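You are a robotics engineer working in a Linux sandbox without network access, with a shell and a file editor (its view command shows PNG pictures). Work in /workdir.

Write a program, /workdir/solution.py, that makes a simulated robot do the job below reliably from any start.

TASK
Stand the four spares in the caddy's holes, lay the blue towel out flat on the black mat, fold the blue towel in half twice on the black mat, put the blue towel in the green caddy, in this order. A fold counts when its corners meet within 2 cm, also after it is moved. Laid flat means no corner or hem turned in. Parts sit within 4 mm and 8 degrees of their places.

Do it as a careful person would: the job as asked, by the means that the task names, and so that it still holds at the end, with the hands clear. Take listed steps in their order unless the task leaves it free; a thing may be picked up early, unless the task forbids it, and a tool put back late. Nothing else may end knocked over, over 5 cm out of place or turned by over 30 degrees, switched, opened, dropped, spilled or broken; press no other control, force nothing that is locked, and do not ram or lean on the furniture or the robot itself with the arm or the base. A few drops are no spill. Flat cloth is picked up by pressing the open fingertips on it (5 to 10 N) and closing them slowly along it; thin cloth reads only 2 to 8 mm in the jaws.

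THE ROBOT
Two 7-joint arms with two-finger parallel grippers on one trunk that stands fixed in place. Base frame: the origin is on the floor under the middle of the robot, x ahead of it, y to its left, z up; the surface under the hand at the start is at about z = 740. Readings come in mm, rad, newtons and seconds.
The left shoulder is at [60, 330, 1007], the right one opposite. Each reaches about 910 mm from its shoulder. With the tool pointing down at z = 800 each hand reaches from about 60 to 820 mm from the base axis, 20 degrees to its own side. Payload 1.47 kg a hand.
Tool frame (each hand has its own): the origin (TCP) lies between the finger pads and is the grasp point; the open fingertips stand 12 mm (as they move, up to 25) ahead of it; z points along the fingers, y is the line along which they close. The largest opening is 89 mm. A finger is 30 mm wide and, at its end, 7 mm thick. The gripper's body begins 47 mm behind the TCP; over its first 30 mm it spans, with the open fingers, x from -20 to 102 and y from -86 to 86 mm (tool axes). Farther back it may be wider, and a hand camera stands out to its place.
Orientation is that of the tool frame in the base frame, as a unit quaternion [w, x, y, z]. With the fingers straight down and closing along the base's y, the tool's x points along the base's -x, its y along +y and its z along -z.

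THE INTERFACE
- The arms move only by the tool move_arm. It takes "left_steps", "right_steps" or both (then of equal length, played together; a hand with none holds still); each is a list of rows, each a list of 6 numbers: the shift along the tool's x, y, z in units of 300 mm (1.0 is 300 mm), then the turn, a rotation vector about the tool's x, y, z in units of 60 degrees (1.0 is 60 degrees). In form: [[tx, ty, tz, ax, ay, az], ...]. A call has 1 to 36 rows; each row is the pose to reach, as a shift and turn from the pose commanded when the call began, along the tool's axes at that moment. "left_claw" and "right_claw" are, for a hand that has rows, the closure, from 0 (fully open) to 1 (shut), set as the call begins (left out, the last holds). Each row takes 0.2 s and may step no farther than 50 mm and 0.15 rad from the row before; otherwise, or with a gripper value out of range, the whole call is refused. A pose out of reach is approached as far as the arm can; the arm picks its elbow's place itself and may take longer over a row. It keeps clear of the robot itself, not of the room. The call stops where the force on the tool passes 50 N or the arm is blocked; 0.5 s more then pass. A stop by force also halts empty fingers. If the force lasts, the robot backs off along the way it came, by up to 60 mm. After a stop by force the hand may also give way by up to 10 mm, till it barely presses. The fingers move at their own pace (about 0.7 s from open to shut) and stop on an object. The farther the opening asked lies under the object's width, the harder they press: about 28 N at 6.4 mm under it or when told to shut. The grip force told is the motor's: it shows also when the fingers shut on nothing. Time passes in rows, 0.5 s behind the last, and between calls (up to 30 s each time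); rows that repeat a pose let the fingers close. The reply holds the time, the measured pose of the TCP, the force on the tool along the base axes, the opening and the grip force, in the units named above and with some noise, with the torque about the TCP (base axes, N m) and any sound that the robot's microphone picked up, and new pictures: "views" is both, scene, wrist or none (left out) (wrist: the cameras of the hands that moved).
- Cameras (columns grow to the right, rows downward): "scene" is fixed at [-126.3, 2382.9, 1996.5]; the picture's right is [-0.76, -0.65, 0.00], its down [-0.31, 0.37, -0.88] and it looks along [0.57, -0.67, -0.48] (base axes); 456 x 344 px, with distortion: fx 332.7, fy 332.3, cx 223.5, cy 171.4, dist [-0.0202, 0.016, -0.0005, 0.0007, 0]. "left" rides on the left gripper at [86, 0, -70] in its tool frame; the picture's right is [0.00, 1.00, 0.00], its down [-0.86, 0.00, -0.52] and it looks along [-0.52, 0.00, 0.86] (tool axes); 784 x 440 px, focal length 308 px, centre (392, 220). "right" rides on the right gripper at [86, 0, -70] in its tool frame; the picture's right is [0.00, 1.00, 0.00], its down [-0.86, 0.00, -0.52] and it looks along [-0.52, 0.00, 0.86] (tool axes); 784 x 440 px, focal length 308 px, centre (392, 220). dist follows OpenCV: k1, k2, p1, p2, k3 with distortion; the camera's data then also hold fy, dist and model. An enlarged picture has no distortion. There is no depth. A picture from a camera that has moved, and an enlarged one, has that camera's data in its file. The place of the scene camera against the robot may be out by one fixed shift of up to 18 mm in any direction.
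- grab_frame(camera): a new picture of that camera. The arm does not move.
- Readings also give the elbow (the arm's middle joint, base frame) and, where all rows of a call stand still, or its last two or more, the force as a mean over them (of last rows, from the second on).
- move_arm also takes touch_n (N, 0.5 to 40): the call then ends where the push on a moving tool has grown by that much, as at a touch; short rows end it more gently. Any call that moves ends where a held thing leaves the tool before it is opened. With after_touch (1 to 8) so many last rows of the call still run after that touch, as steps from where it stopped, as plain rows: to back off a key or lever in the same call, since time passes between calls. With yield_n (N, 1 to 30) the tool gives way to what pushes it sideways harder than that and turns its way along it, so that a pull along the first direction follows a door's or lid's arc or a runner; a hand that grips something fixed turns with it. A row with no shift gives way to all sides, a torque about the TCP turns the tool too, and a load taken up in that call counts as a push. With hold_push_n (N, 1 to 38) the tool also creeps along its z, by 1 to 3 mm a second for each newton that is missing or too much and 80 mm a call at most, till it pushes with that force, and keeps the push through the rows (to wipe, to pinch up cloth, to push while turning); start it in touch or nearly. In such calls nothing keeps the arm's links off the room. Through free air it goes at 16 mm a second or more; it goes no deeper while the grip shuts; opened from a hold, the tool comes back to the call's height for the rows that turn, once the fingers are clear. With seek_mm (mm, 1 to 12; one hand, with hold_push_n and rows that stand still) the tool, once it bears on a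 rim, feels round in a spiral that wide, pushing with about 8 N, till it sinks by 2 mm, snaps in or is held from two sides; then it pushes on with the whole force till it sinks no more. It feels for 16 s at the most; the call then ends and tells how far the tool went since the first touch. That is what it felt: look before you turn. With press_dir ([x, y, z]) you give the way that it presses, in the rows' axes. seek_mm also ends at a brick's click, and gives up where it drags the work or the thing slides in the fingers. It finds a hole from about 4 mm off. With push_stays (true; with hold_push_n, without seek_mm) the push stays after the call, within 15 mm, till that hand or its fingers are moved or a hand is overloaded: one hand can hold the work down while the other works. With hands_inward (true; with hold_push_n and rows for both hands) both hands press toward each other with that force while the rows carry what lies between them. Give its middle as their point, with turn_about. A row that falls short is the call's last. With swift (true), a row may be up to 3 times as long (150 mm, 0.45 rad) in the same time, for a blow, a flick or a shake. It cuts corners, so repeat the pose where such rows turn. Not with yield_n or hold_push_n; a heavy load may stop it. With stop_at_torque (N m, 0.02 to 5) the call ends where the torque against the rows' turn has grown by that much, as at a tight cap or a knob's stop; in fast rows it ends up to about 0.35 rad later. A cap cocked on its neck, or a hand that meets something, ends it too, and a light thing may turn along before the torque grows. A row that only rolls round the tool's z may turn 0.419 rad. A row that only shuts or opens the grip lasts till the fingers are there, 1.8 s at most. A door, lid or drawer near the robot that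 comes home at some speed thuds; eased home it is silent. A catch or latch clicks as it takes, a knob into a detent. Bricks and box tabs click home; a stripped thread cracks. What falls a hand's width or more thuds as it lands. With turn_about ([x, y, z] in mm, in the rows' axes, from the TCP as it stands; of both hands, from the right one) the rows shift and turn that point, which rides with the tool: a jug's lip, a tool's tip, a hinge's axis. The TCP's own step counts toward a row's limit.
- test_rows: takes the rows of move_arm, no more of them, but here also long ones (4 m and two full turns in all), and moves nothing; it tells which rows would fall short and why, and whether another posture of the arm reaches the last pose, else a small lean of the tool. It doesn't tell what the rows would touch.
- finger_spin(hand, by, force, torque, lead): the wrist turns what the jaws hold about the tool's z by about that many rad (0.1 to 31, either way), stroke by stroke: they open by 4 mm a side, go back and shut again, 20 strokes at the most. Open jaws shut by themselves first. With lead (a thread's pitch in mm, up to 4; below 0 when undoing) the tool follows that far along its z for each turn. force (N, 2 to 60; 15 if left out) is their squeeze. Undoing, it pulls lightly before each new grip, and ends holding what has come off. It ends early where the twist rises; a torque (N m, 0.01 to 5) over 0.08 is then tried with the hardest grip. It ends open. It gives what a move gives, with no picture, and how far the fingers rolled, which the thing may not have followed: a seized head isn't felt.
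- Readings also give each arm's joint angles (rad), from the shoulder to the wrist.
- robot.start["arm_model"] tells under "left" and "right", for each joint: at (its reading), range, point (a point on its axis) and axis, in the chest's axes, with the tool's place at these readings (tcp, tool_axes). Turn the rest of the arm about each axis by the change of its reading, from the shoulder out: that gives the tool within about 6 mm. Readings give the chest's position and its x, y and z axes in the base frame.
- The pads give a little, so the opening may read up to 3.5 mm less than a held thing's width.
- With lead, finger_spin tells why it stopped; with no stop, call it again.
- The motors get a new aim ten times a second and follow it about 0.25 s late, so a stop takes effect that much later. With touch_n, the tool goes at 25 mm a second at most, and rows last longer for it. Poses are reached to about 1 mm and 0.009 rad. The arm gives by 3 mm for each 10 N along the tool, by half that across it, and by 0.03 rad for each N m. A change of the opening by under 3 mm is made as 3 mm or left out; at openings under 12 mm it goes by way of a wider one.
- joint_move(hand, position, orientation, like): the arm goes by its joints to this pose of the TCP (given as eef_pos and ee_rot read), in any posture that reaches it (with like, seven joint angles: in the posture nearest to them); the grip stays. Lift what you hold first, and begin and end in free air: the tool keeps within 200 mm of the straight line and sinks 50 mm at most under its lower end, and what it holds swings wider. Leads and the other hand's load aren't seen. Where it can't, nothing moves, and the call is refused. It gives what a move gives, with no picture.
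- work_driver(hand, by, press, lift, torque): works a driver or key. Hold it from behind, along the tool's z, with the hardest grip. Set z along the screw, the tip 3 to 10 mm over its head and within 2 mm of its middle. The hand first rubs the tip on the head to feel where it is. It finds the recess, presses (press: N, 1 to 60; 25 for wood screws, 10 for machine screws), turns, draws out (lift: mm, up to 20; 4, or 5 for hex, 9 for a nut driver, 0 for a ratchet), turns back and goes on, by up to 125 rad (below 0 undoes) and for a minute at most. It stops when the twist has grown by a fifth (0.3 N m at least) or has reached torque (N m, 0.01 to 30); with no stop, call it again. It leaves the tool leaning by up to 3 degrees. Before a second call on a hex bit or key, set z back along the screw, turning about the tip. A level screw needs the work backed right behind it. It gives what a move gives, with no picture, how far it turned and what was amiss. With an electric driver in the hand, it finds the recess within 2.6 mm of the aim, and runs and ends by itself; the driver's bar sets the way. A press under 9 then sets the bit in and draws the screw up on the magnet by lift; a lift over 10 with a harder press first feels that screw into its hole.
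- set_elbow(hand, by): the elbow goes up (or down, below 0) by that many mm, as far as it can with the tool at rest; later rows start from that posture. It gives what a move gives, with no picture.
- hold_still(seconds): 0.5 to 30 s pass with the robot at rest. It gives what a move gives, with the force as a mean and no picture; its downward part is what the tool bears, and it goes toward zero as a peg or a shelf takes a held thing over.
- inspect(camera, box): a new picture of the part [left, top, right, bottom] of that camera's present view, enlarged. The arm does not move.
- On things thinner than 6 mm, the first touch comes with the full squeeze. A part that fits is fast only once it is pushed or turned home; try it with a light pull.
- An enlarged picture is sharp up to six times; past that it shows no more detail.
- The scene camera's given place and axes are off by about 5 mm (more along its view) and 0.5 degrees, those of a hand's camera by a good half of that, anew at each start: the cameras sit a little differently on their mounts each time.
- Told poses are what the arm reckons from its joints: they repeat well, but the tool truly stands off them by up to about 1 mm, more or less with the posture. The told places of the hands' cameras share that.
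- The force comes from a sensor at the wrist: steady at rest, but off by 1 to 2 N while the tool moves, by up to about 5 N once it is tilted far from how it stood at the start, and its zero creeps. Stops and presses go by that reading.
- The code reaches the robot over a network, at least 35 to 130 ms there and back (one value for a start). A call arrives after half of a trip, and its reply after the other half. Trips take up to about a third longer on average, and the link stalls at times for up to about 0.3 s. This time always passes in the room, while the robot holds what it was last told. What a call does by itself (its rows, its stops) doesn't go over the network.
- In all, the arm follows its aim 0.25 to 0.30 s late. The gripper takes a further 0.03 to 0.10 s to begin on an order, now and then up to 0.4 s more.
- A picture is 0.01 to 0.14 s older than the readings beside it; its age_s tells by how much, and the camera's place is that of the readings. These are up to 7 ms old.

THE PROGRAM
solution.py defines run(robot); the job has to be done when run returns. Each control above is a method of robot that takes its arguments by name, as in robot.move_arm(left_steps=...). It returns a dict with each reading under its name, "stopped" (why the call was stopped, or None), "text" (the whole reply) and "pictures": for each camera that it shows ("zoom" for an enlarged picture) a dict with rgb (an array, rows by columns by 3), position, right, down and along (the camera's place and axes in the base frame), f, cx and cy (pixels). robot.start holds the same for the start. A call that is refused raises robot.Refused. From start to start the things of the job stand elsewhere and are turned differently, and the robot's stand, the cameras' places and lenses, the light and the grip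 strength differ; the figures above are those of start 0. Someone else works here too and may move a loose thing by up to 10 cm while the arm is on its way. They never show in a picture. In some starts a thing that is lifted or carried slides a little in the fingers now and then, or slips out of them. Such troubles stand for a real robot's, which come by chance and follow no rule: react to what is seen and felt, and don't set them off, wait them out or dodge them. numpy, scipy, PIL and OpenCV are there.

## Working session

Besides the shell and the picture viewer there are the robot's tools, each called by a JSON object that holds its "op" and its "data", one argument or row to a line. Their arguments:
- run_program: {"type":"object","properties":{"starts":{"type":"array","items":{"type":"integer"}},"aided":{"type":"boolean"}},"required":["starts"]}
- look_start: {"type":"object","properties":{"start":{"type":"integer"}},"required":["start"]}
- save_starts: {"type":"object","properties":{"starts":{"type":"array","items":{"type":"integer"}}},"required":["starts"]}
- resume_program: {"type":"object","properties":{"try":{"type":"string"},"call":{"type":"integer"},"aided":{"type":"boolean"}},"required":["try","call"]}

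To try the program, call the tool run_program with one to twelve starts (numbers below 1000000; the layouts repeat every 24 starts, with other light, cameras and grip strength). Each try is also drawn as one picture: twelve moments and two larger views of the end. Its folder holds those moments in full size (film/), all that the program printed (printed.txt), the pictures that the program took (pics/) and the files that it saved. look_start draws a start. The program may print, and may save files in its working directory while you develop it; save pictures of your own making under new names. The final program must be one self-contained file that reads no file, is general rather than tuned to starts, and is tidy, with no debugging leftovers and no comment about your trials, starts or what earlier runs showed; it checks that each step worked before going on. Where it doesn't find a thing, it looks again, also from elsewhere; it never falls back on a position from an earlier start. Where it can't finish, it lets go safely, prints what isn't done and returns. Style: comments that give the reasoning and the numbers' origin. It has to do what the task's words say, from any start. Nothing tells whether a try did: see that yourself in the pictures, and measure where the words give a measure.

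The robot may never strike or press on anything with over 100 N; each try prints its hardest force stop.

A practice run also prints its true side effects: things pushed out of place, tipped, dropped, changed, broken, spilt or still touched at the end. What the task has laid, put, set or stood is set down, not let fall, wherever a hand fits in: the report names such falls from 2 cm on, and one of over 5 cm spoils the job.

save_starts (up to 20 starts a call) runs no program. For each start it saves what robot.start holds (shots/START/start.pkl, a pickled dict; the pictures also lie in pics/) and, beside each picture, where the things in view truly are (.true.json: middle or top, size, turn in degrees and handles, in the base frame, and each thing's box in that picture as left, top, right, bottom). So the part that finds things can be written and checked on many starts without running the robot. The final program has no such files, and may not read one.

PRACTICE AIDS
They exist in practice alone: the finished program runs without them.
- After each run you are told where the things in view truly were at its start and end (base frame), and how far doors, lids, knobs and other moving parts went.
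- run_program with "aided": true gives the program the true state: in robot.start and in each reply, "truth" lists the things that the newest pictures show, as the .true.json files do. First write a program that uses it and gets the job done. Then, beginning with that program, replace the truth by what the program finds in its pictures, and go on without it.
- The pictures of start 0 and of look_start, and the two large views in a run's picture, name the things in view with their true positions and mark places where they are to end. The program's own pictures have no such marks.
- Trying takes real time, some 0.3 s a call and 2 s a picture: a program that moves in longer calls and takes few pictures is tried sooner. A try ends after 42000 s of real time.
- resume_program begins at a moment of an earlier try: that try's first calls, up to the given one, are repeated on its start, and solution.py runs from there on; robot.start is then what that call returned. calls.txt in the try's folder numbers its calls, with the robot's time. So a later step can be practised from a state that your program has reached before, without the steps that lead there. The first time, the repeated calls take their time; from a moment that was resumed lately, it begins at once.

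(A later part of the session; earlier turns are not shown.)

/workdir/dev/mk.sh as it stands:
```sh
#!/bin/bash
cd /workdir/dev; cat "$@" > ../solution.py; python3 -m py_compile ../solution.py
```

View /tmp/b.png

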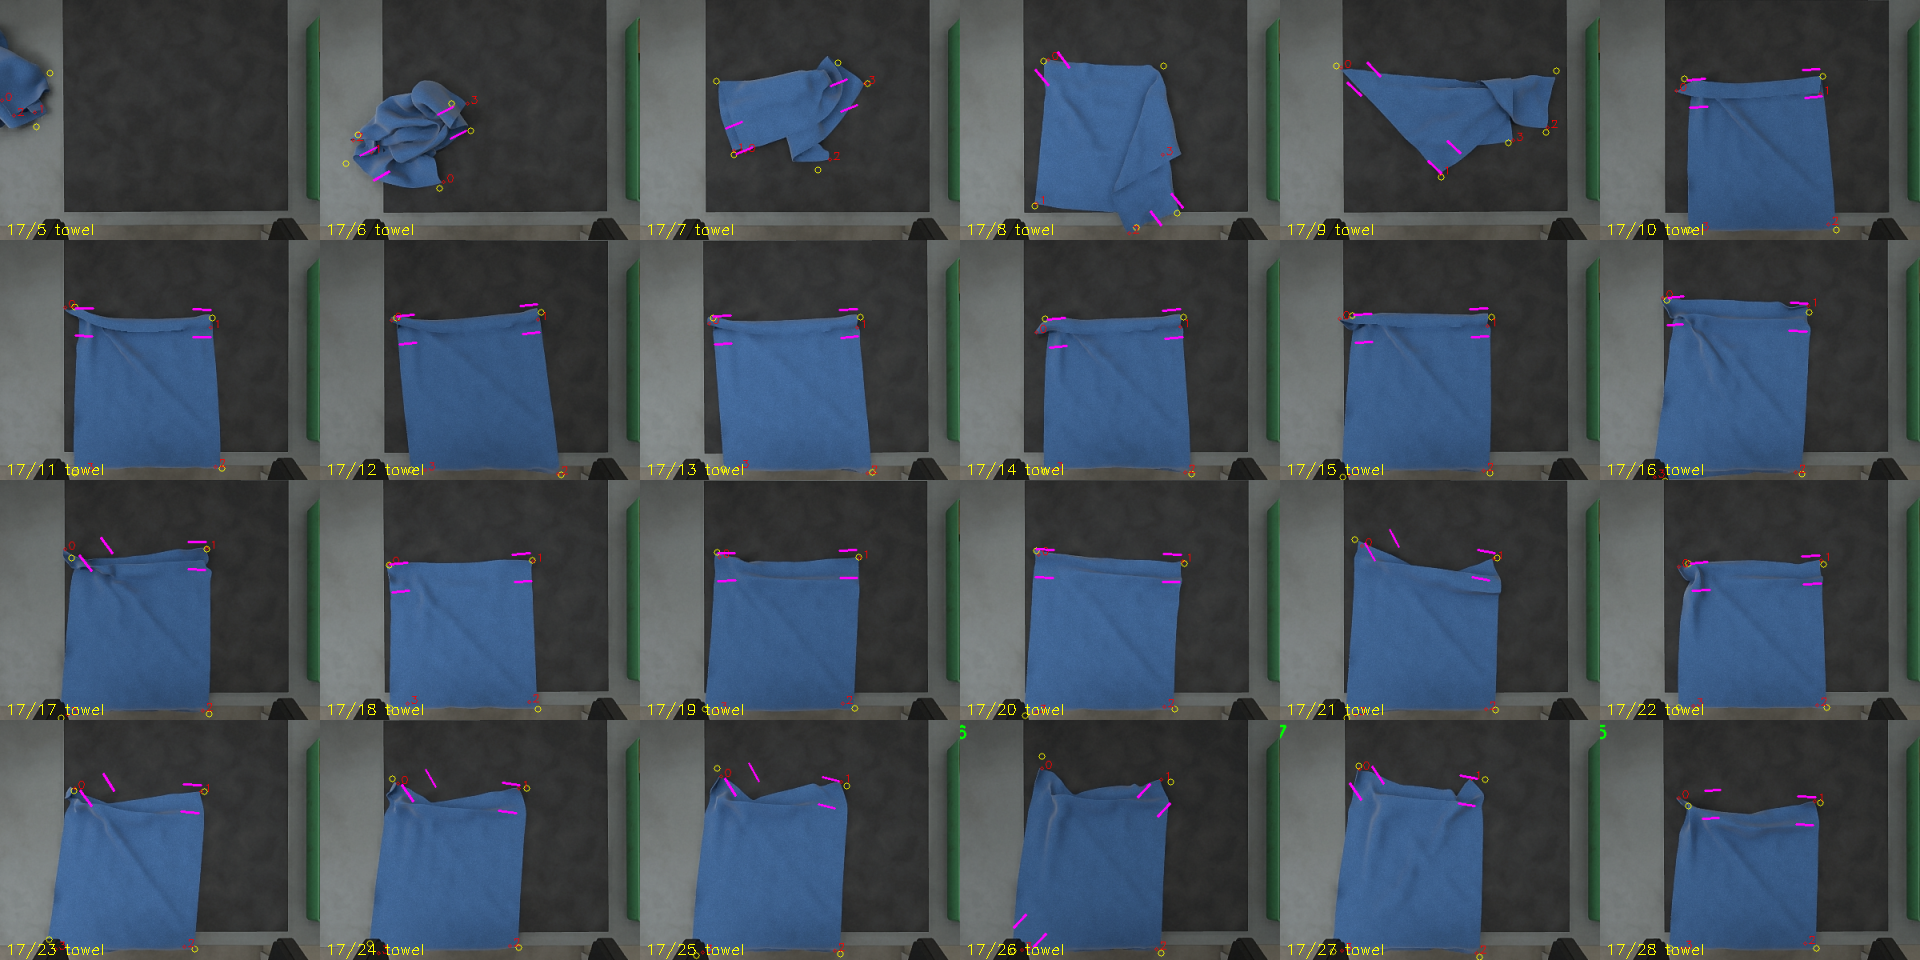

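View /tmp/a.png

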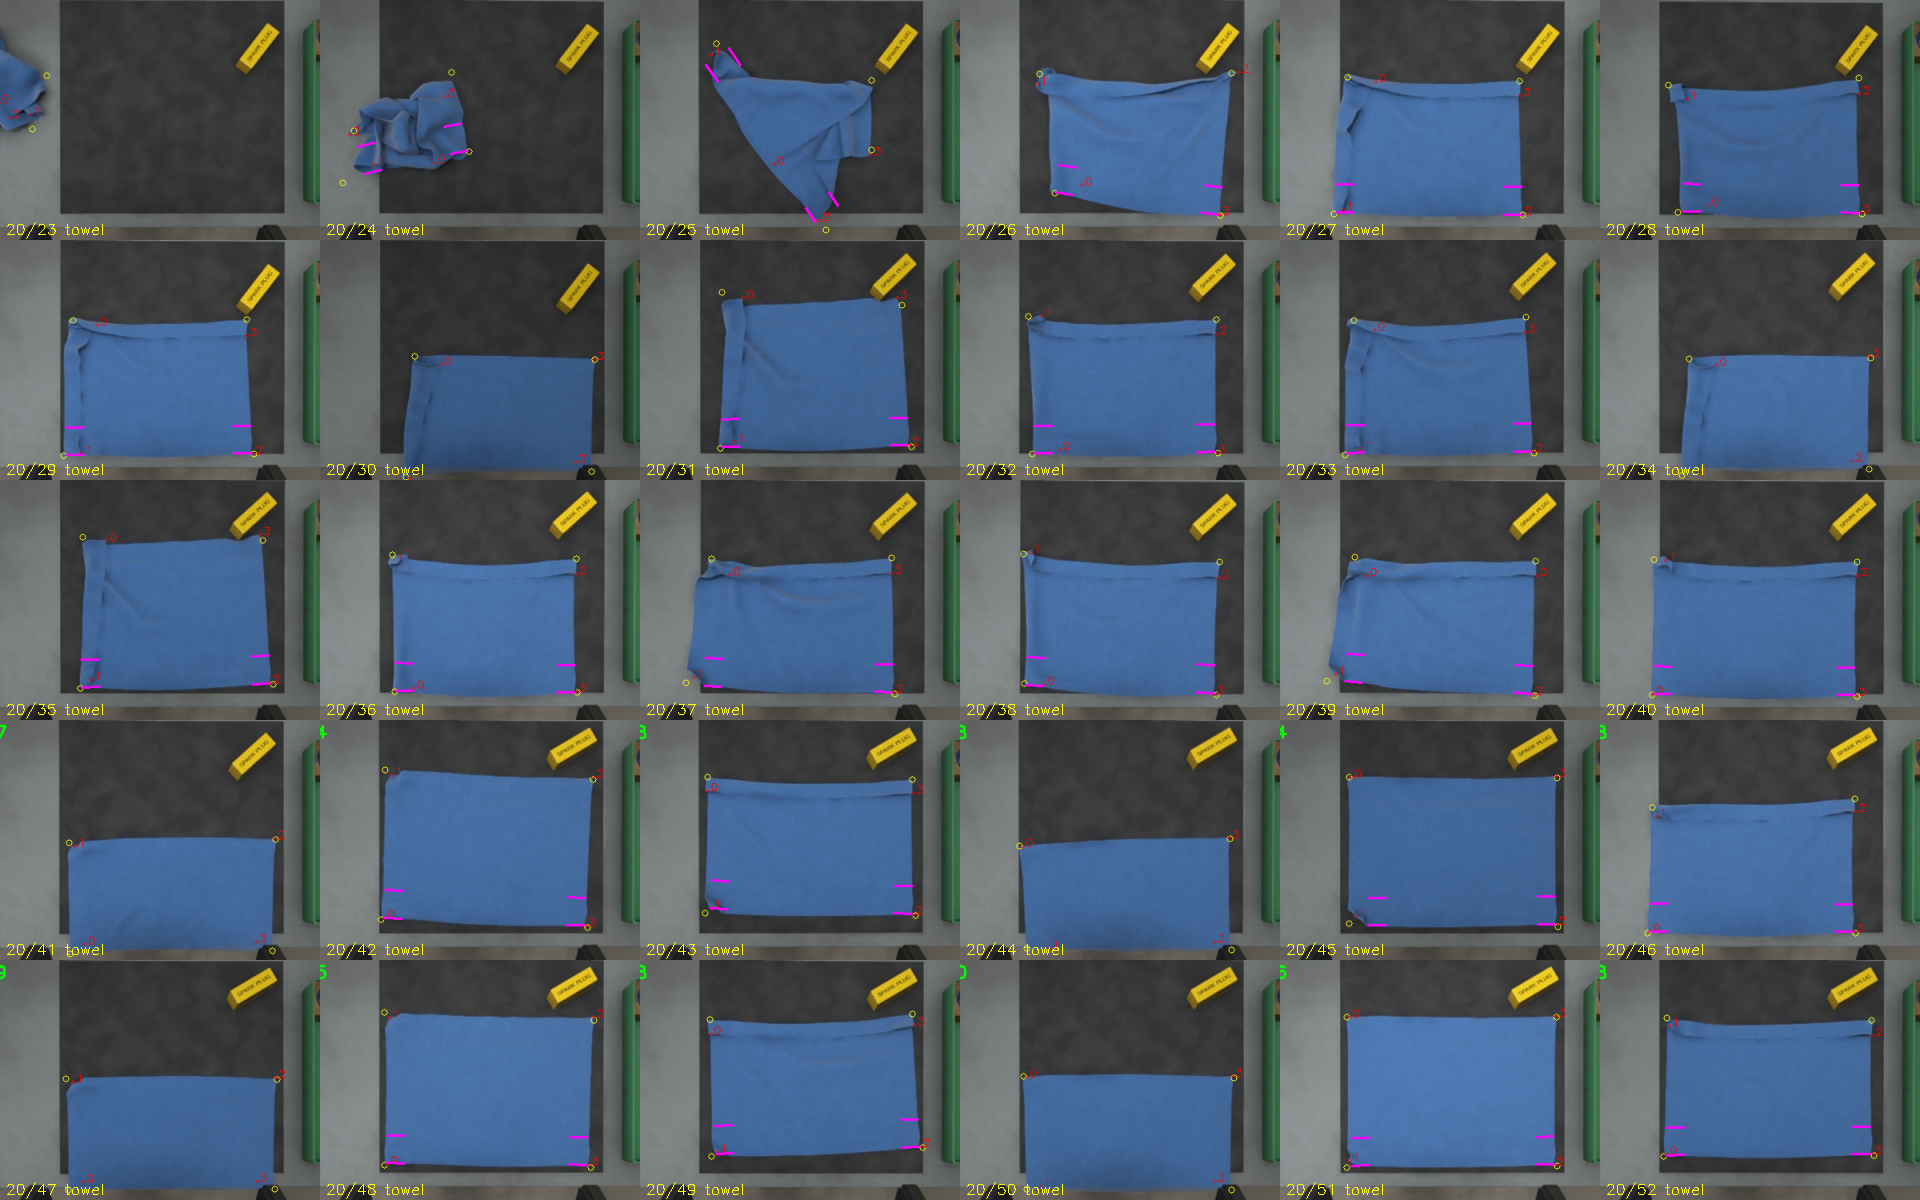

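```bash
cd /workdir/runs; grep -v "level" 071_start17/notes.txt | tail -42 | cut -c1-170; for s in 0 1 2 3 6 20 21 23 4 5; do echo "== $s"; sed -n '/SPARES DONE/,$p' 071_start$s/notes.txt | grep "SETBACK" | cut -c1-120 | head -12; done
```

```text
956 #487 TOWEL pinched [[762, 81, 758], [734, -113, 774], [464, -115, 671], [460, 140, 700]] 774
956 #487 SETBACK the left hand has no cloth in it
967 #494 TOWEL  [[757, 82, 760], [747, -119, 763], [466, -115, 670], [460, 140, 700]] 768
967 #494 area 76.5 78.0 [(68, 11), (104, 6), (97, 2), (82, 11)] real 2986.8
981 #502 pinch [0.0, 2.6]
981 #502 TOWEL pinched [[769, 76, 761], [736, -112, 778], [456, -122, 682], [459, 134, 700]] 778
981 #502 SETBACK the left hand has no cloth in it
992 #509 TOWEL  [[767, 78, 761], [757, -122, 763], [458, -122, 681], [459, 134, 700]] 768
992 #509 area 80.4 81.0 [(88, 18), (87, 9), (94, 7), (61, 16)] real 3030.4
1006 #517 SETBACK a move was stopped (stopped in row 1 (left hand): the held thing left the tool; the commanded pose is now the measured one)
1016 #524 TOWEL  [[782, 78, 755], [761, -123, 760], [461, -126, 686], [463, 131, 704]] 768
1016 #524 area 81.1 82.0 [(88, 18), (86, 11), (79, 15), (52, 21)] real 3072.6
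1034 #530 SETBACK a move was stopped (stopped in row 1 (left hand): the held thing left the tool; the commanded pose is now the measured one)
1047 #537 TOWEL  [[781, 84, 755], [767, -106, 752], [458, -122, 700], [463, 133, 708]] 765
1047 #537 area 80.4 81.0 [(89, 19), (82, 10), (63, 17), (75, 8)] real 3135.0
1065 #544 pinch [3.2, 1.6]
1065 #544 TOWEL pinched [[776, 85, 773], [748, -106, 772], [451, -126, 711], [462, 130, 721]] 773
1072 #547 span 202.7 [3.2, 1.6]
1079 #550 span 206.2 [3.2, 1.6]
1079 #550 draw on
1095 #558 TOWEL  [[731, 81, 761], [722, -144, 768], [465, -150, 647], [460, 107, 667]] 769
1095 #558 area 68.2 69.0 [(87, 2), (93, 2), (80, 9), (89, 2)] real 3271.8
1109 #566 pinch [2.6, 1.9]
1109 #566 TOWEL pinched [[748, 77, 753], [714, -138, 780], [471, -157, 654], [462, 99, 670]] 780
1116 #569 span 157.9 [2.6, 1.9]
1122 #572 span 157.6 [2.6, 1.9]
1122 #572 draw on
1139 #580 TOWEL  [[738, 148, 748], [737, -88, 756], [464, -117, 666], [467, 140, 657]] 759
1139 #580 area 71.7 73.0 [(90, 1), (105, 1), (88, 3), (81, 11)] real 3406.2
1157 #588 pinch [1.6, 2.6]
1157 #588 TOWEL pinched [[722, 155, 749], [734, -88, 759], [460, -118, 688], [468, 138, 669]] 774
1163 #591 span 192.6 [1.9, 2.6]
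1168 #594 span 198.8 [1.9, 2.6]
1168 #594 draw on
1186 #602 TOWEL  [[501, 129, 741], [493, -122, 741], [633, -139, 749], [619, 117, 756]] 760
1186 #602 area 69.1 66.0 [(78, 8), (92, 2), (94, 2), (90, 0)] real 3552.2
1203 #608 pinch [3.5, 1.3]
1203 #608 TOWEL pinched [[512, 125, 741], [502, -127, 743], [633, -129, 748], [646, 126, 758]] 774
1210 #611 SETBACK the right hand has no cloth in it
1212 #612 POSTURE right [ 440. -310. 1100.] [0.05, -0.68, 0.0, 2.4, 0.0, 0.98, 0.0] [0.26, -0.11, -0.04, 1.75, -0.11, 1.34, 1.2] [79.9, -326.8, 1304.0]
1212 #612 SETBACK2 the right arm was stopped (stopped (left hand): the held thing left the tool; the commanded pose is now the measured one)
1221 #620 POSTURE right [ 492.3   30.  1048.7] [0.82, 0.01, 0.0, 1.95, -0.52, 0.86, 1.09] [0.69, 0.01, 0.13, 1.95, -0.52, 0.86, 1.09] [98.1, -289.9, 1298.9]
== 0
486 #256 SETBACK the fold came out 183 by 148 mm
583 #309 SETBACK the right hand has no cloth in it
619 #327 SETBACK the left hand has no cloth in it
646 #342 SETBACK the left hand has no cloth in it
== 1
== 2
== 3
1400 #677 SETBACK a move was stopped (stopped in row 1 (left hand): the held thing left the tool; the commanded pose is 
== 6
291 #160 SETBACK the left hand has no cloth in it
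696 #350 SETBACK the corner at the edge could not be gripped
== 20
== 21
== 23
253 #150 SETBACK the left hand did not reach [ 591.   49. 1113.]
258 #153 SETBACK2 the left hand did not reach [540. -85. 872.]
== 4
1059 #534 SETBACK the corner at the edge could not be gripped
2267 #1100 SETBACK a move was stopped (stopped in row 1 (left hand): the held thing left the tool; the commanded pose is
== 5
585 #310 SETBACK a move was stopped (stopped in row 1 (right hand): the held thing left the tool; the commanded pose is 
```

```bash
cd /workdir/src && wc -l *.py && cat mk.sh res.sh && cat a_base.py
```

```text
     9 _entry.py
   441 a_base.py
   204 b_find.py
   358 c_spares.py
   111 d_1see.py
   202 d_2handle.py
   168 d_3spread.py
   219 d_4fold.py
    83 dbg.py
    67 e1.py
     5 e2.py
    18 e3.py
    60 e4.py
    17 e5.py
     8 e6.py
    19 e7.py
    30 e8.py
    19 t1.py
     6 t2.py
    10 t3.py
     5 t4.py
    19 t5.py
    10 t6.py
  2088 total
#!/bin/bash
# usage: mk.sh entry.py  (dev build)
cd /workdir/src; cat a_base.py b_find.py c_spares.py $(ls d_*.py 2>/dev/null) dbg.py $1 > ../solution.py; python3 -m py_compile ../solution.py; python3 -m pyflakes ../solution.py 2>/dev/null
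#!/bin/bash
# res.sh entry.py RUN:CALL ... : dev build for resuming (carries the calibrations over)
cd /workdir/src; python3 - "$@" <<'P'
import sys,re
S={}
for a in sys.argv[2:]:
    r,c=a.split(':')[:2]
    setup=eval(re.search(r'SETUP (.*)',open(f'../runs/{r}/notes.txt').read()).group(1))
    t=[l.split() for l in open(f'../runs/{r}/calls.txt')]; t=[float(l[1]) for l in t if l and l[0]==c][0]
    S[t]=(a,setup)
open('_entry.py','w').write('SETUPS = %r\n'%S+open(sys.argv[1]).read())
P
./mk.sh _entry.py
"""Stand four spares in a caddy, then spread a towel, fold it twice and lay it in the caddy.

Lengths are in mm and angles in degrees, in the base frame. All places come from the hand cameras;
the scene camera is too far off to be of use. Only the things' sizes and colours are given here.
"""
from collections import Counter, namedtuple
from itertools import combinations

import cv2
import numpy as np
from scipy.ndimage import gaussian_filter1d, map_coordinates, maximum_filter1d
from scipy.optimize import least_squares
from scipy.spatial.transform import Rotation

UP = np.array([0., 0., 1.])
HANDS = ('left', 'right')
OTHER = {'left': 'right', 'right': 'left'}
SIDE = {'left': 1, 'right': -1}
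SHOULDER = {hand: np.array([60., 330. * SIDE[hand]]) for hand in HANDS}
WIDE = 88.8                              # the full opening, as it reads
CAMERA = np.array([86., 0., -70.])       # a hand camera in its tool's frame
FINGERTIP = (((15, 47.5, 10.1), (15, 50.5, 10.1)),      # an open finger's outline, in the tool's frame:
             ((15, 52.4, 8), (15, 52.4, -3)),           # its front edge, its back, the end of its pad
             ((-8, 45.4, 11.5), (10, 45.4, 11.5)))
LOOK_DOWN = 31                           # with this lean of the tool its camera looks straight down
ELBOW_LIMIT = -378                       # the wall is at y = -545, and the elbow's housing is bulky

TABLE = 740.
MAT = TABLE + 3
CADDY_FLOOR, BLOCK_TOP, CADDY_RIM = MAT + 1, MAT + 29, MAT + 31

# Hue from, hue to, least saturation, after white balance. Glare pales the pot's lid and the
# carton's top, so their limits are low; wood (0.5) differs from the phial (0.75) in saturation.
COLOURS = {'blue': (195, 235, 0.22), 'towel': (195, 235, 0.3), 'green': (100, 165, 0.25), 'yellow': (41, 66, 0.42),
           'orange': (12, 37, 0.66), 'wood': (20, 42, 0.36)}


class Setback(Exception):
    """A step has not worked out."""


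# ---------------------------------------------------------------------------------- geometry

def unit(vector):
    return np.asarray(vector, float) / np.linalg.norm(vector)


def distance(a, b):
    return float(np.linalg.norm(np.subtract(a, b)))


def wrap(angle, period=360):
    """The equal angle nearest to zero."""
    return (angle + period / 2) % period - period / 2


def toward(heading):
    """The level unit vector with this heading."""
    return np.array([np.cos(np.radians(heading)), np.sin(np.radians(heading)), 0.])


def heading_of(vector):
    return float(np.degrees(np.arctan2(vector[1], vector[0])))


def angle_from(first, second):
    """The turn about the vertical from one vector to another; also for rows of vectors."""
    return np.degrees(np.arctan2(np.cross(first, second)[..., 2], (first * second).sum(-1)))


def at_height(point, z):
    return np.array([point[0], point[1], z], float)


def turn(axis, angle):
    return Rotation.from_rotvec(np.radians(angle) * np.asarray(axis, float)).as_matrix()


def turn_between(first, second):
    """The rotation vector (rad) from one orientation to another, in the first one's axes."""
    return Rotation.from_matrix(first.T @ second).as_rotvec()


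def tool(heading=0., lean=0., roll=0.):
    """The orientation with the fingers leaning from straight down toward the heading.

    At roll 0 the camera is on the upper, far side and the jaws close across the heading.
    """
    return turn(UP, heading) @ turn([0, -1, 0], lean) @ np.diag([1., -1., -1.]) @ turn(UP, roll)


def bearing(hand, point):
    """The heading from a hand's shoulder to a point. Leaning this way is easiest on the wrist."""
    return heading_of(np.asarray(point[:2]) - SHOULDER[hand])


def outstretched(hand, point, lean, roll=0.):
    return np.array(point, float), tool(bearing(hand, point), lean, roll)


def raised(pose, by):
    return pose[0] + by * UP, pose[1]


def looking(eye, axes=tool(0, LOOK_DOWN)):
    """The tool's pose that puts its camera at the eye."""
    return np.asarray(eye, float) - axes @ CAMERA, axes


def finger_length(opening):
    """How far the fingertips stand ahead of the TCP: 12 mm when open, 24 when shut.

    The fingers swing on links of 55 mm whose pivots lie 8.9 mm off the middle.
    """
    return np.sqrt(55 ** 2 - (opening / 2 - 8.9) ** 2) - 30.04


def meeting_point(lines):
    """The point nearest to all (origin, direction) lines, and its greatest distance from them."""
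    across = [np.eye(3) - np.outer(way, way) for _, way in lines]
    point = np.linalg.solve(sum(across), sum(a @ origin for a, (origin, _) in zip(across, lines)))
    return point, max(np.linalg.norm(np.cross(point - origin, way)) for origin, way in lines)


def circle(radius, count=32, phase=0.):
    angles = np.radians(phase + np.arange(count) * 360 / count)
    return radius * np.c_[np.cos(angles), np.sin(angles)]


# ---------------------------------------------------------------------------------- pictures

def sample(image, pixels):
    """Interpolated values of a one-channel image; a pixel's middle lies at +0.5."""
    return map_coordinates(image, [pixels[..., 1] - .5, pixels[..., 0] - .5], order=1, mode='nearest')


def patches(mask, least=1):
    """The outer contours of a mask's patches, largest first, in pixel coordinates."""
    contours = cv2.findContours(mask.astype(np.uint8), cv2.RETR_EXTERNAL, cv2.CHAIN_APPROX_NONE)[0]
    contours = sorted(contours, key=cv2.contourArea, reverse=True)
    return [c[:, 0] + .5 for c in contours if cv2.contourArea(c) >= least]


def opened(mask, size=3):
    return cv2.morphologyEx(mask.astype(np.uint8), cv2.MORPH_OPEN, np.ones((size, size)))


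def area_of(polygon):
    return cv2.contourArea(np.float32(polygon[:, :2]))


class Box(namedtuple('Box', 'centre heading length width')):
    """A level rectangle; its length lies along the heading."""

    @classmethod
    def around(cls, points, near=0.):
        """The smallest one that holds the points, with the heading nearest to `near`."""
        centre, sides, angle = cv2.minAreaRect(np.float32(np.asarray(points)[:, :2]))
        heading = near + wrap(angle - near, 90)
        if round((heading - angle) / 90) % 2:
            sides = sides[::-1]
        return cls(at_height(centre, MAT), heading, *sides)

    def point(self, ahead=0., left=0., z=MAT):
        return at_height(self.centre + ahead * toward(self.heading) + left * toward(self.heading + 90), z)

    def local(self, points):
        """Ahead and to the left of the middle."""
        return (np.asarray(points)[..., :2] - self.centre[:2]) @ turn(UP, self.heading)[:2, :2]

    def holds(self, points, margin=0.):
        return (np.abs(self.local(points)) <= np.array([self.length, self.width]) / 2 + margin).all(-1)


def around(point, size):
    return Box(at_height(point, MAT), 0., size, size)


class View:
    """A hand camera's picture, corrected for the camera's seat and its colour cast."""

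    def __init__(self, picture, shift=np.zeros(3), gains=1.):
        self.axes = np.array([picture[key] for key in ('right', 'down', 'along')], float).T
        self.eye = np.array(picture['position'], float) + self.axes @ shift
        self.focal = picture['f']
        self.middle = np.array([picture['cx'], picture['cy']], float)
        self.rgb = np.float32(picture['rgb'] * gains)
        smooth = cv2.GaussianBlur(self.rgb, (0, 0), 0.7)
        self.grey = smooth.mean(2)
        self.hue, self.saturation, self.value = cv2.split(cv2.cvtColor(smooth, cv2.COLOR_RGB2HSV))

    def blank(self, points):
        """Takes the colour out of the convex thing with these corners."""
        cv2.fillConvexPoly(self.saturation, cv2.convexHull(np.int32(self.pixels(points))), 0)

    def pixels(self, points):
        local = (np.asarray(points, float) - self.eye) @ self.axes
        return self.middle + self.focal * local[..., :2] / np.maximum(local[..., 2:], 1)

    def rays(self, pixels):
        flat = (np.asarray(pixels, float) - self.middle) / self.focal
        rays = np.concatenate([flat, np.ones_like(flat[..., :1])], -1) @ self.axes.T
        return rays / np.linalg.norm(rays, axis=-1, keepdims=True)

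    def on_level(self, pixels, z):
        rays = self.rays(pixels)
        return self.eye + rays * (z - self.eye[2]) / np.minimum(rays[..., 2:], -0.01)

    def mask(self, colour):
        first, last, least = COLOURS[colour]
        return (self.hue > first) & (self.hue < last) & (self.saturation > least) & (self.value > 25)

    def inside(self, pixels, margin=2):
        return ((pixels > margin) & (pixels < np.array(self.grey.shape[::-1]) - margin)).all(-1)


# ---------------------------------------------------------------------------------- the robot

class Arm:
    """One arm's kinematics, to foresee where its elbow will go."""

    def __init__(self, model, chest):
        self.zero = np.array(model['at'])
        self.limits = np.array(model['range']).T
        self.pivots = np.array(model['point']) + chest
        self.hinges = np.array([unit(axis) for axis in model['axis']])
        self.tcp = np.array(model['tcp']) + chest
        self.tool_axes = Rotation.from_matrix(np.array(model['tool_axes']).T).as_matrix()

    def forward(self, joints):
        """The tool's pose, and each joint's pivot and axis."""
        turns = Rotation.from_rotvec(self.hinges * (joints - self.zero)[:, None]).as_matrix()
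        axes, shift, pivots, hinges = np.eye(3), np.zeros(3), [], []
        for pivot, hinge, joint in zip(self.pivots, self.hinges, turns):
            pivots.append(axes @ pivot + shift)
            hinges.append(axes @ hinge)
            axes, shift = axes @ joint, shift + axes @ (pivot - joint @ pivot)
        return axes @ self.tcp + shift, axes @ self.tool_axes, np.array(pivots), np.array(hinges)

    def reach(self, joints, pose, elbow_y=None, locked=()):
        """The joints that give the pose with the least change, as rows do, and the elbow's y.

        With elbow_y the one joint to spare is used to bring the elbow there.
        """
        for _ in range(40):
            point, axes, pivots, hinges = self.forward(joints)
            error = np.r_[pose[0] - point, 200 * axes @ turn_between(axes, pose[1])]    # 200 mm a radian
            slopes = np.vstack([np.cross(hinges, point - pivots).T, 200 * hinges.T])
            slopes[:, list(locked)] = 0
            if elbow_y is not None:
                error = np.r_[error, 0.2 * (elbow_y - pivots[3, 1])]
                slopes = np.vstack([slopes, 0.2 * np.cross(hinges, pivots[3] - pivots)[:, 1] * (np.arange(7) < 3)])
            if np.linalg.norm(error) < 0.3:
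                break
            change = slopes.T @ np.linalg.solve(slopes @ slopes.T + 100 * np.eye(len(error)), error)
            joints = np.clip(joints + change * 0.3 / max(np.abs(change).max(), 0.3), *self.limits)
        return joints, pivots[3, 1]

    def neutral(self, pose):
        """The joints that give the pose with the elbow on top and the forearm least twisted."""
        joints = np.array([0., 0., 0., 2., 0., 0.5, 0.])
        for locked in ((2, 4), (2,)):
            joints = self.reach(joints, pose, locked=locked)[0]
        return joints

    def outmost_elbow(self, joints, path):
        outmost = np.inf
        for pose in path:
            joints, elbow_y = self.reach(joints, pose)
            outmost = min(outmost, elbow_y)
        return outmost


class Rig:
    """The robot, moved by poses in the base frame."""

    def __init__(self, robot):
        self.robot = robot
        self.reply = robot.start
        dbg_start(robot)  #DBG
        self.arms = {hand: Arm(robot.start['arm_model'][hand], np.array(robot.start['chest position'])) for hand in HANDS}
        self.shift = {hand: np.zeros(3) for hand in HANDS}
        self.gains = {hand: np.ones(3) for hand in HANDS}
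        self.stopped = None

    def position(self, hand):
        return np.array(self.reply[hand + '_eef_pos'], float)

    def axes(self, hand):
        w, x, y, z = self.reply[hand + '_ee_rot']
        return Rotation.from_quat([x, y, z, w]).as_matrix()

    def pose(self, hand):
        return self.position(hand), self.axes(hand)

    def joints(self, hand):
        return np.array(self.reply[hand + '_joint angles'])

    def reaches(self, hand, pose):
        """Whether the arm gets there with its elbow still bent and its wrist short of the stop at 3.05 rad."""
        arm = self.arms[hand]
        joints = arm.neutral(pose)
        return distance(arm.forward(joints)[0], pose[0]) < 2 and joints[3] > 0.7 and abs(joints[6]) < 2.9

    def opening(self, hand):
        return self.reply[hand + '_opening']

    def call(self, control, **arguments):
        try:
            self.reply = getattr(self.robot, control)(**arguments)
        except self.robot.Refused as refusal:
            raise Setback(f'{control} was refused: {refusal}')
        self.stopped = self.reply['stopped']
        dbg_call(self, control)  #DBG

    def view(self, hand):
        reply = self.robot.grab_frame(camera=hand)
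        dbg_truth(reply, 1)  #DBG
        view = View(reply['pictures'][hand], self.shift[hand], self.gains[hand])
        opening = self.opening(hand)
        for side in (1, -1):                          # the pads take on the colour of what is near them
            pad = [(x, side * (opening / 2 + y), z) for x in (-16, 16) for y in (-0.5, 8) for z in (-30, finger_length(opening))]
            view.blank(self.position(hand) + pad @ self.axes(hand).T)
        return view

    def play(self, paths, jaws=None, **options):
        """Plays one pose a row, 36 rows a call, until a call is stopped."""
        for first in range(0, len(next(iter(paths.values()))), 36):
            arguments = dict(options)
            for hand, path in paths.items():
                origin, axes = self.pose(hand)
                arguments[hand + '_steps'] = [
                    np.r_[axes.T @ (point - origin) / 300, np.degrees(turn_between(axes, goal)) / 60].tolist()
                    for point, goal in path[first:first + 36]]
                opening = jaws.get(hand) if isinstance(jaws, dict) else jaws
                if opening is not None:
                    arguments[hand + '_claw'] = float(np.clip(1 - opening / WIDE, 0, 1))
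            self.call('move_arm', **arguments)
            if self.stopped:
                break

    def move(self, routes, jaws=None, step=35., rest=0, **options):
        """Moves hands through (point, axes) poses together, `step` mm a row; None keeps a value.

        Without a touch guard or a push, a stop or a pose that is not reached is a setback.
        """
        routes = {hand: route if isinstance(route, list) else [route] for hand, route in routes.items()}
        paths = {hand: [self.pose(hand)] for hand in routes}
        for leg in range(max(map(len, routes.values()))):
            legs = {}
            for hand, route in routes.items():
                origin, axes = paths[hand][-1]
                point, goal = route[min(leg, len(route) - 1)]
                legs[hand] = (origin, axes, np.zeros(3) if point is None else point - origin,
                              np.zeros(3) if goal is None else turn_between(axes, goal))
            rows = int(max(max(np.linalg.norm(shift) / step, np.linalg.norm(spin) / 0.13)
                           for _, _, shift, spin in legs.values())) + 1
            for hand, (origin, axes, shift, spin) in legs.items():
                paths[hand] += [(origin + shift * part, axes @ Rotation.from_rotvec(spin * part).as_matrix())
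                                for part in np.arange(1, rows + 1) / rows]
        if 'right' in paths:
            self.keep_elbow_in(paths['right'])
        self.play({hand: path[1:] + path[-1:] * rest for hand, path in paths.items()}, jaws, **options)
        if not options:
            if self.stopped:
                raise Setback(f'a move was stopped ({self.stopped})')
            for hand, path in paths.items():
                if distance(self.position(hand), path[-1][0]) > 25:
                    note('SHORT', hand, self.position(hand), self.joints(hand).round(2).tolist(), why(self))  #DBG
                    raise Setback(f'the {hand} hand did not reach {path[-1][0].round()}')

    def keep_elbow_in(self, path):
        """Swings the right elbow inward first if the path would take it to the wall."""
        arm, joints = self.arms['right'], self.joints('right')
        pose = arm.forward(joints)[:2]
        now = self.reply['right_elbow'][1]
        if arm.outmost_elbow(joints, path) > min(ELBOW_LIMIT, now - 3):
            return
        postures = [joints]
        for inward in range(30, 211, 30):       # in small steps, as the tool strays between postures
            postures.append(arm.reach(postures[-1], pose, now + inward)[0])
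            if arm.outmost_elbow(postures[-1], path) > ELBOW_LIMIT + 15:
                note('swing', inward, now, self.position('right'), path[-1][0])  #DBG
                for posture in postures[1:]:
                    self.posture('right', path[0], posture)
                return
        raise Setback('the right elbow would meet the wall')

    def grip(self, hands, opening, **options):
        """Opens or shuts the jaws in place; such a row lasts till the fingers are there."""
        hands = [hands] if isinstance(hands, str) else hands
        self.play({hand: [self.pose(hand)] for hand in hands}, opening, **options)

    def rise(self, hands, by, jaws=None):
        hands = [hands] if isinstance(hands, str) else hands
        self.move({hand: (self.position(hand) + by * UP, None) for hand in hands}, jaws)

    def posture(self, hand, pose, like=None):
        """Goes to a pose by the joints.

        Rows let the elbow drift, and may turn the forearm over where the wrist gets straight.
        Not for poses with the wrist bent up: to those joint_move swings the elbow far out.
        """
        like = self.arms[hand].neutral(pose) if like is None else like
        x, y, z, w = Rotation.from_matrix(pose[1]).as_quat().tolist()
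        try:
            self.call('joint_move', hand=hand, position=pose[0].tolist(), orientation=[w, x, y, z], like=like.tolist())
        except Setback:
            note('REFUSED', hand, pose[0], like)  #DBG
            if distance(pose[0], self.position(hand)) < 3:
                raise
            self.move({hand: pose})
        if np.abs(like - self.joints(hand)).max() > 0.12: note('POSTURE', hand, pose[0], like.round(2).tolist(), self.joints(hand).round(2).tolist(), self.reply[hand + '_elbow'])  #DBG
        if self.stopped:
            raise Setback(f'the {hand} arm was stopped ({self.stopped})')

    def calibrate(self, hand, views):
        """Finds how a camera sits from where it sees the tips of the open fingers.

        The fingers are dark and ride with the camera, so they stay dark in the brightest of
        several pictures. What is left, a turn of about 0.3 degrees, is 0.5 mm at working range.
        """
        image = np.log(np.max([view.grey for view in views], 0) + 20)
        lean = np.radians(LOOK_DOWN)
        to_camera = np.array([[0, 1, 0], [-np.cos(lean), 0, -np.sin(lean)], [-np.sin(lean), 0, np.cos(lean)]])
        shifts = np.stack(np.meshgrid(*[np.arange(-32, 32, 0.5)] * 2), -1).reshape(-1, 1, 2)
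        lines = []
        for side in (1, -1):
            score = 0
            for ends in FINGERTIP:
                local = (np.linspace(*ends, 8) * [1, side, 1] - CAMERA) @ to_camera.T
                pixels = views[0].middle + views[0].focal * local[:, :2] / local[:, 2:]
                outward = side * unit(pixels[-1] - pixels[0])[::-1] * [1.5, -1.5]
                score = score + (sample(image, pixels + shifts + outward)
                                 - sample(image, pixels + shifts - outward)).mean(1).clip(0) ** 0.5
            tip = to_camera @ (np.mean(FINGERTIP[0], 0) * [1, side, 1] - CAMERA)
            seen = tip[:2] / tip[2] + shifts[score.argmax(), 0] / views[0].focal
            lines.append((tip, unit([*seen, 1])))
        shift, miss = meeting_point(lines)
        if miss < 1.5 and np.abs(shift).max() < 14:
            self.shift[hand] = shift
```

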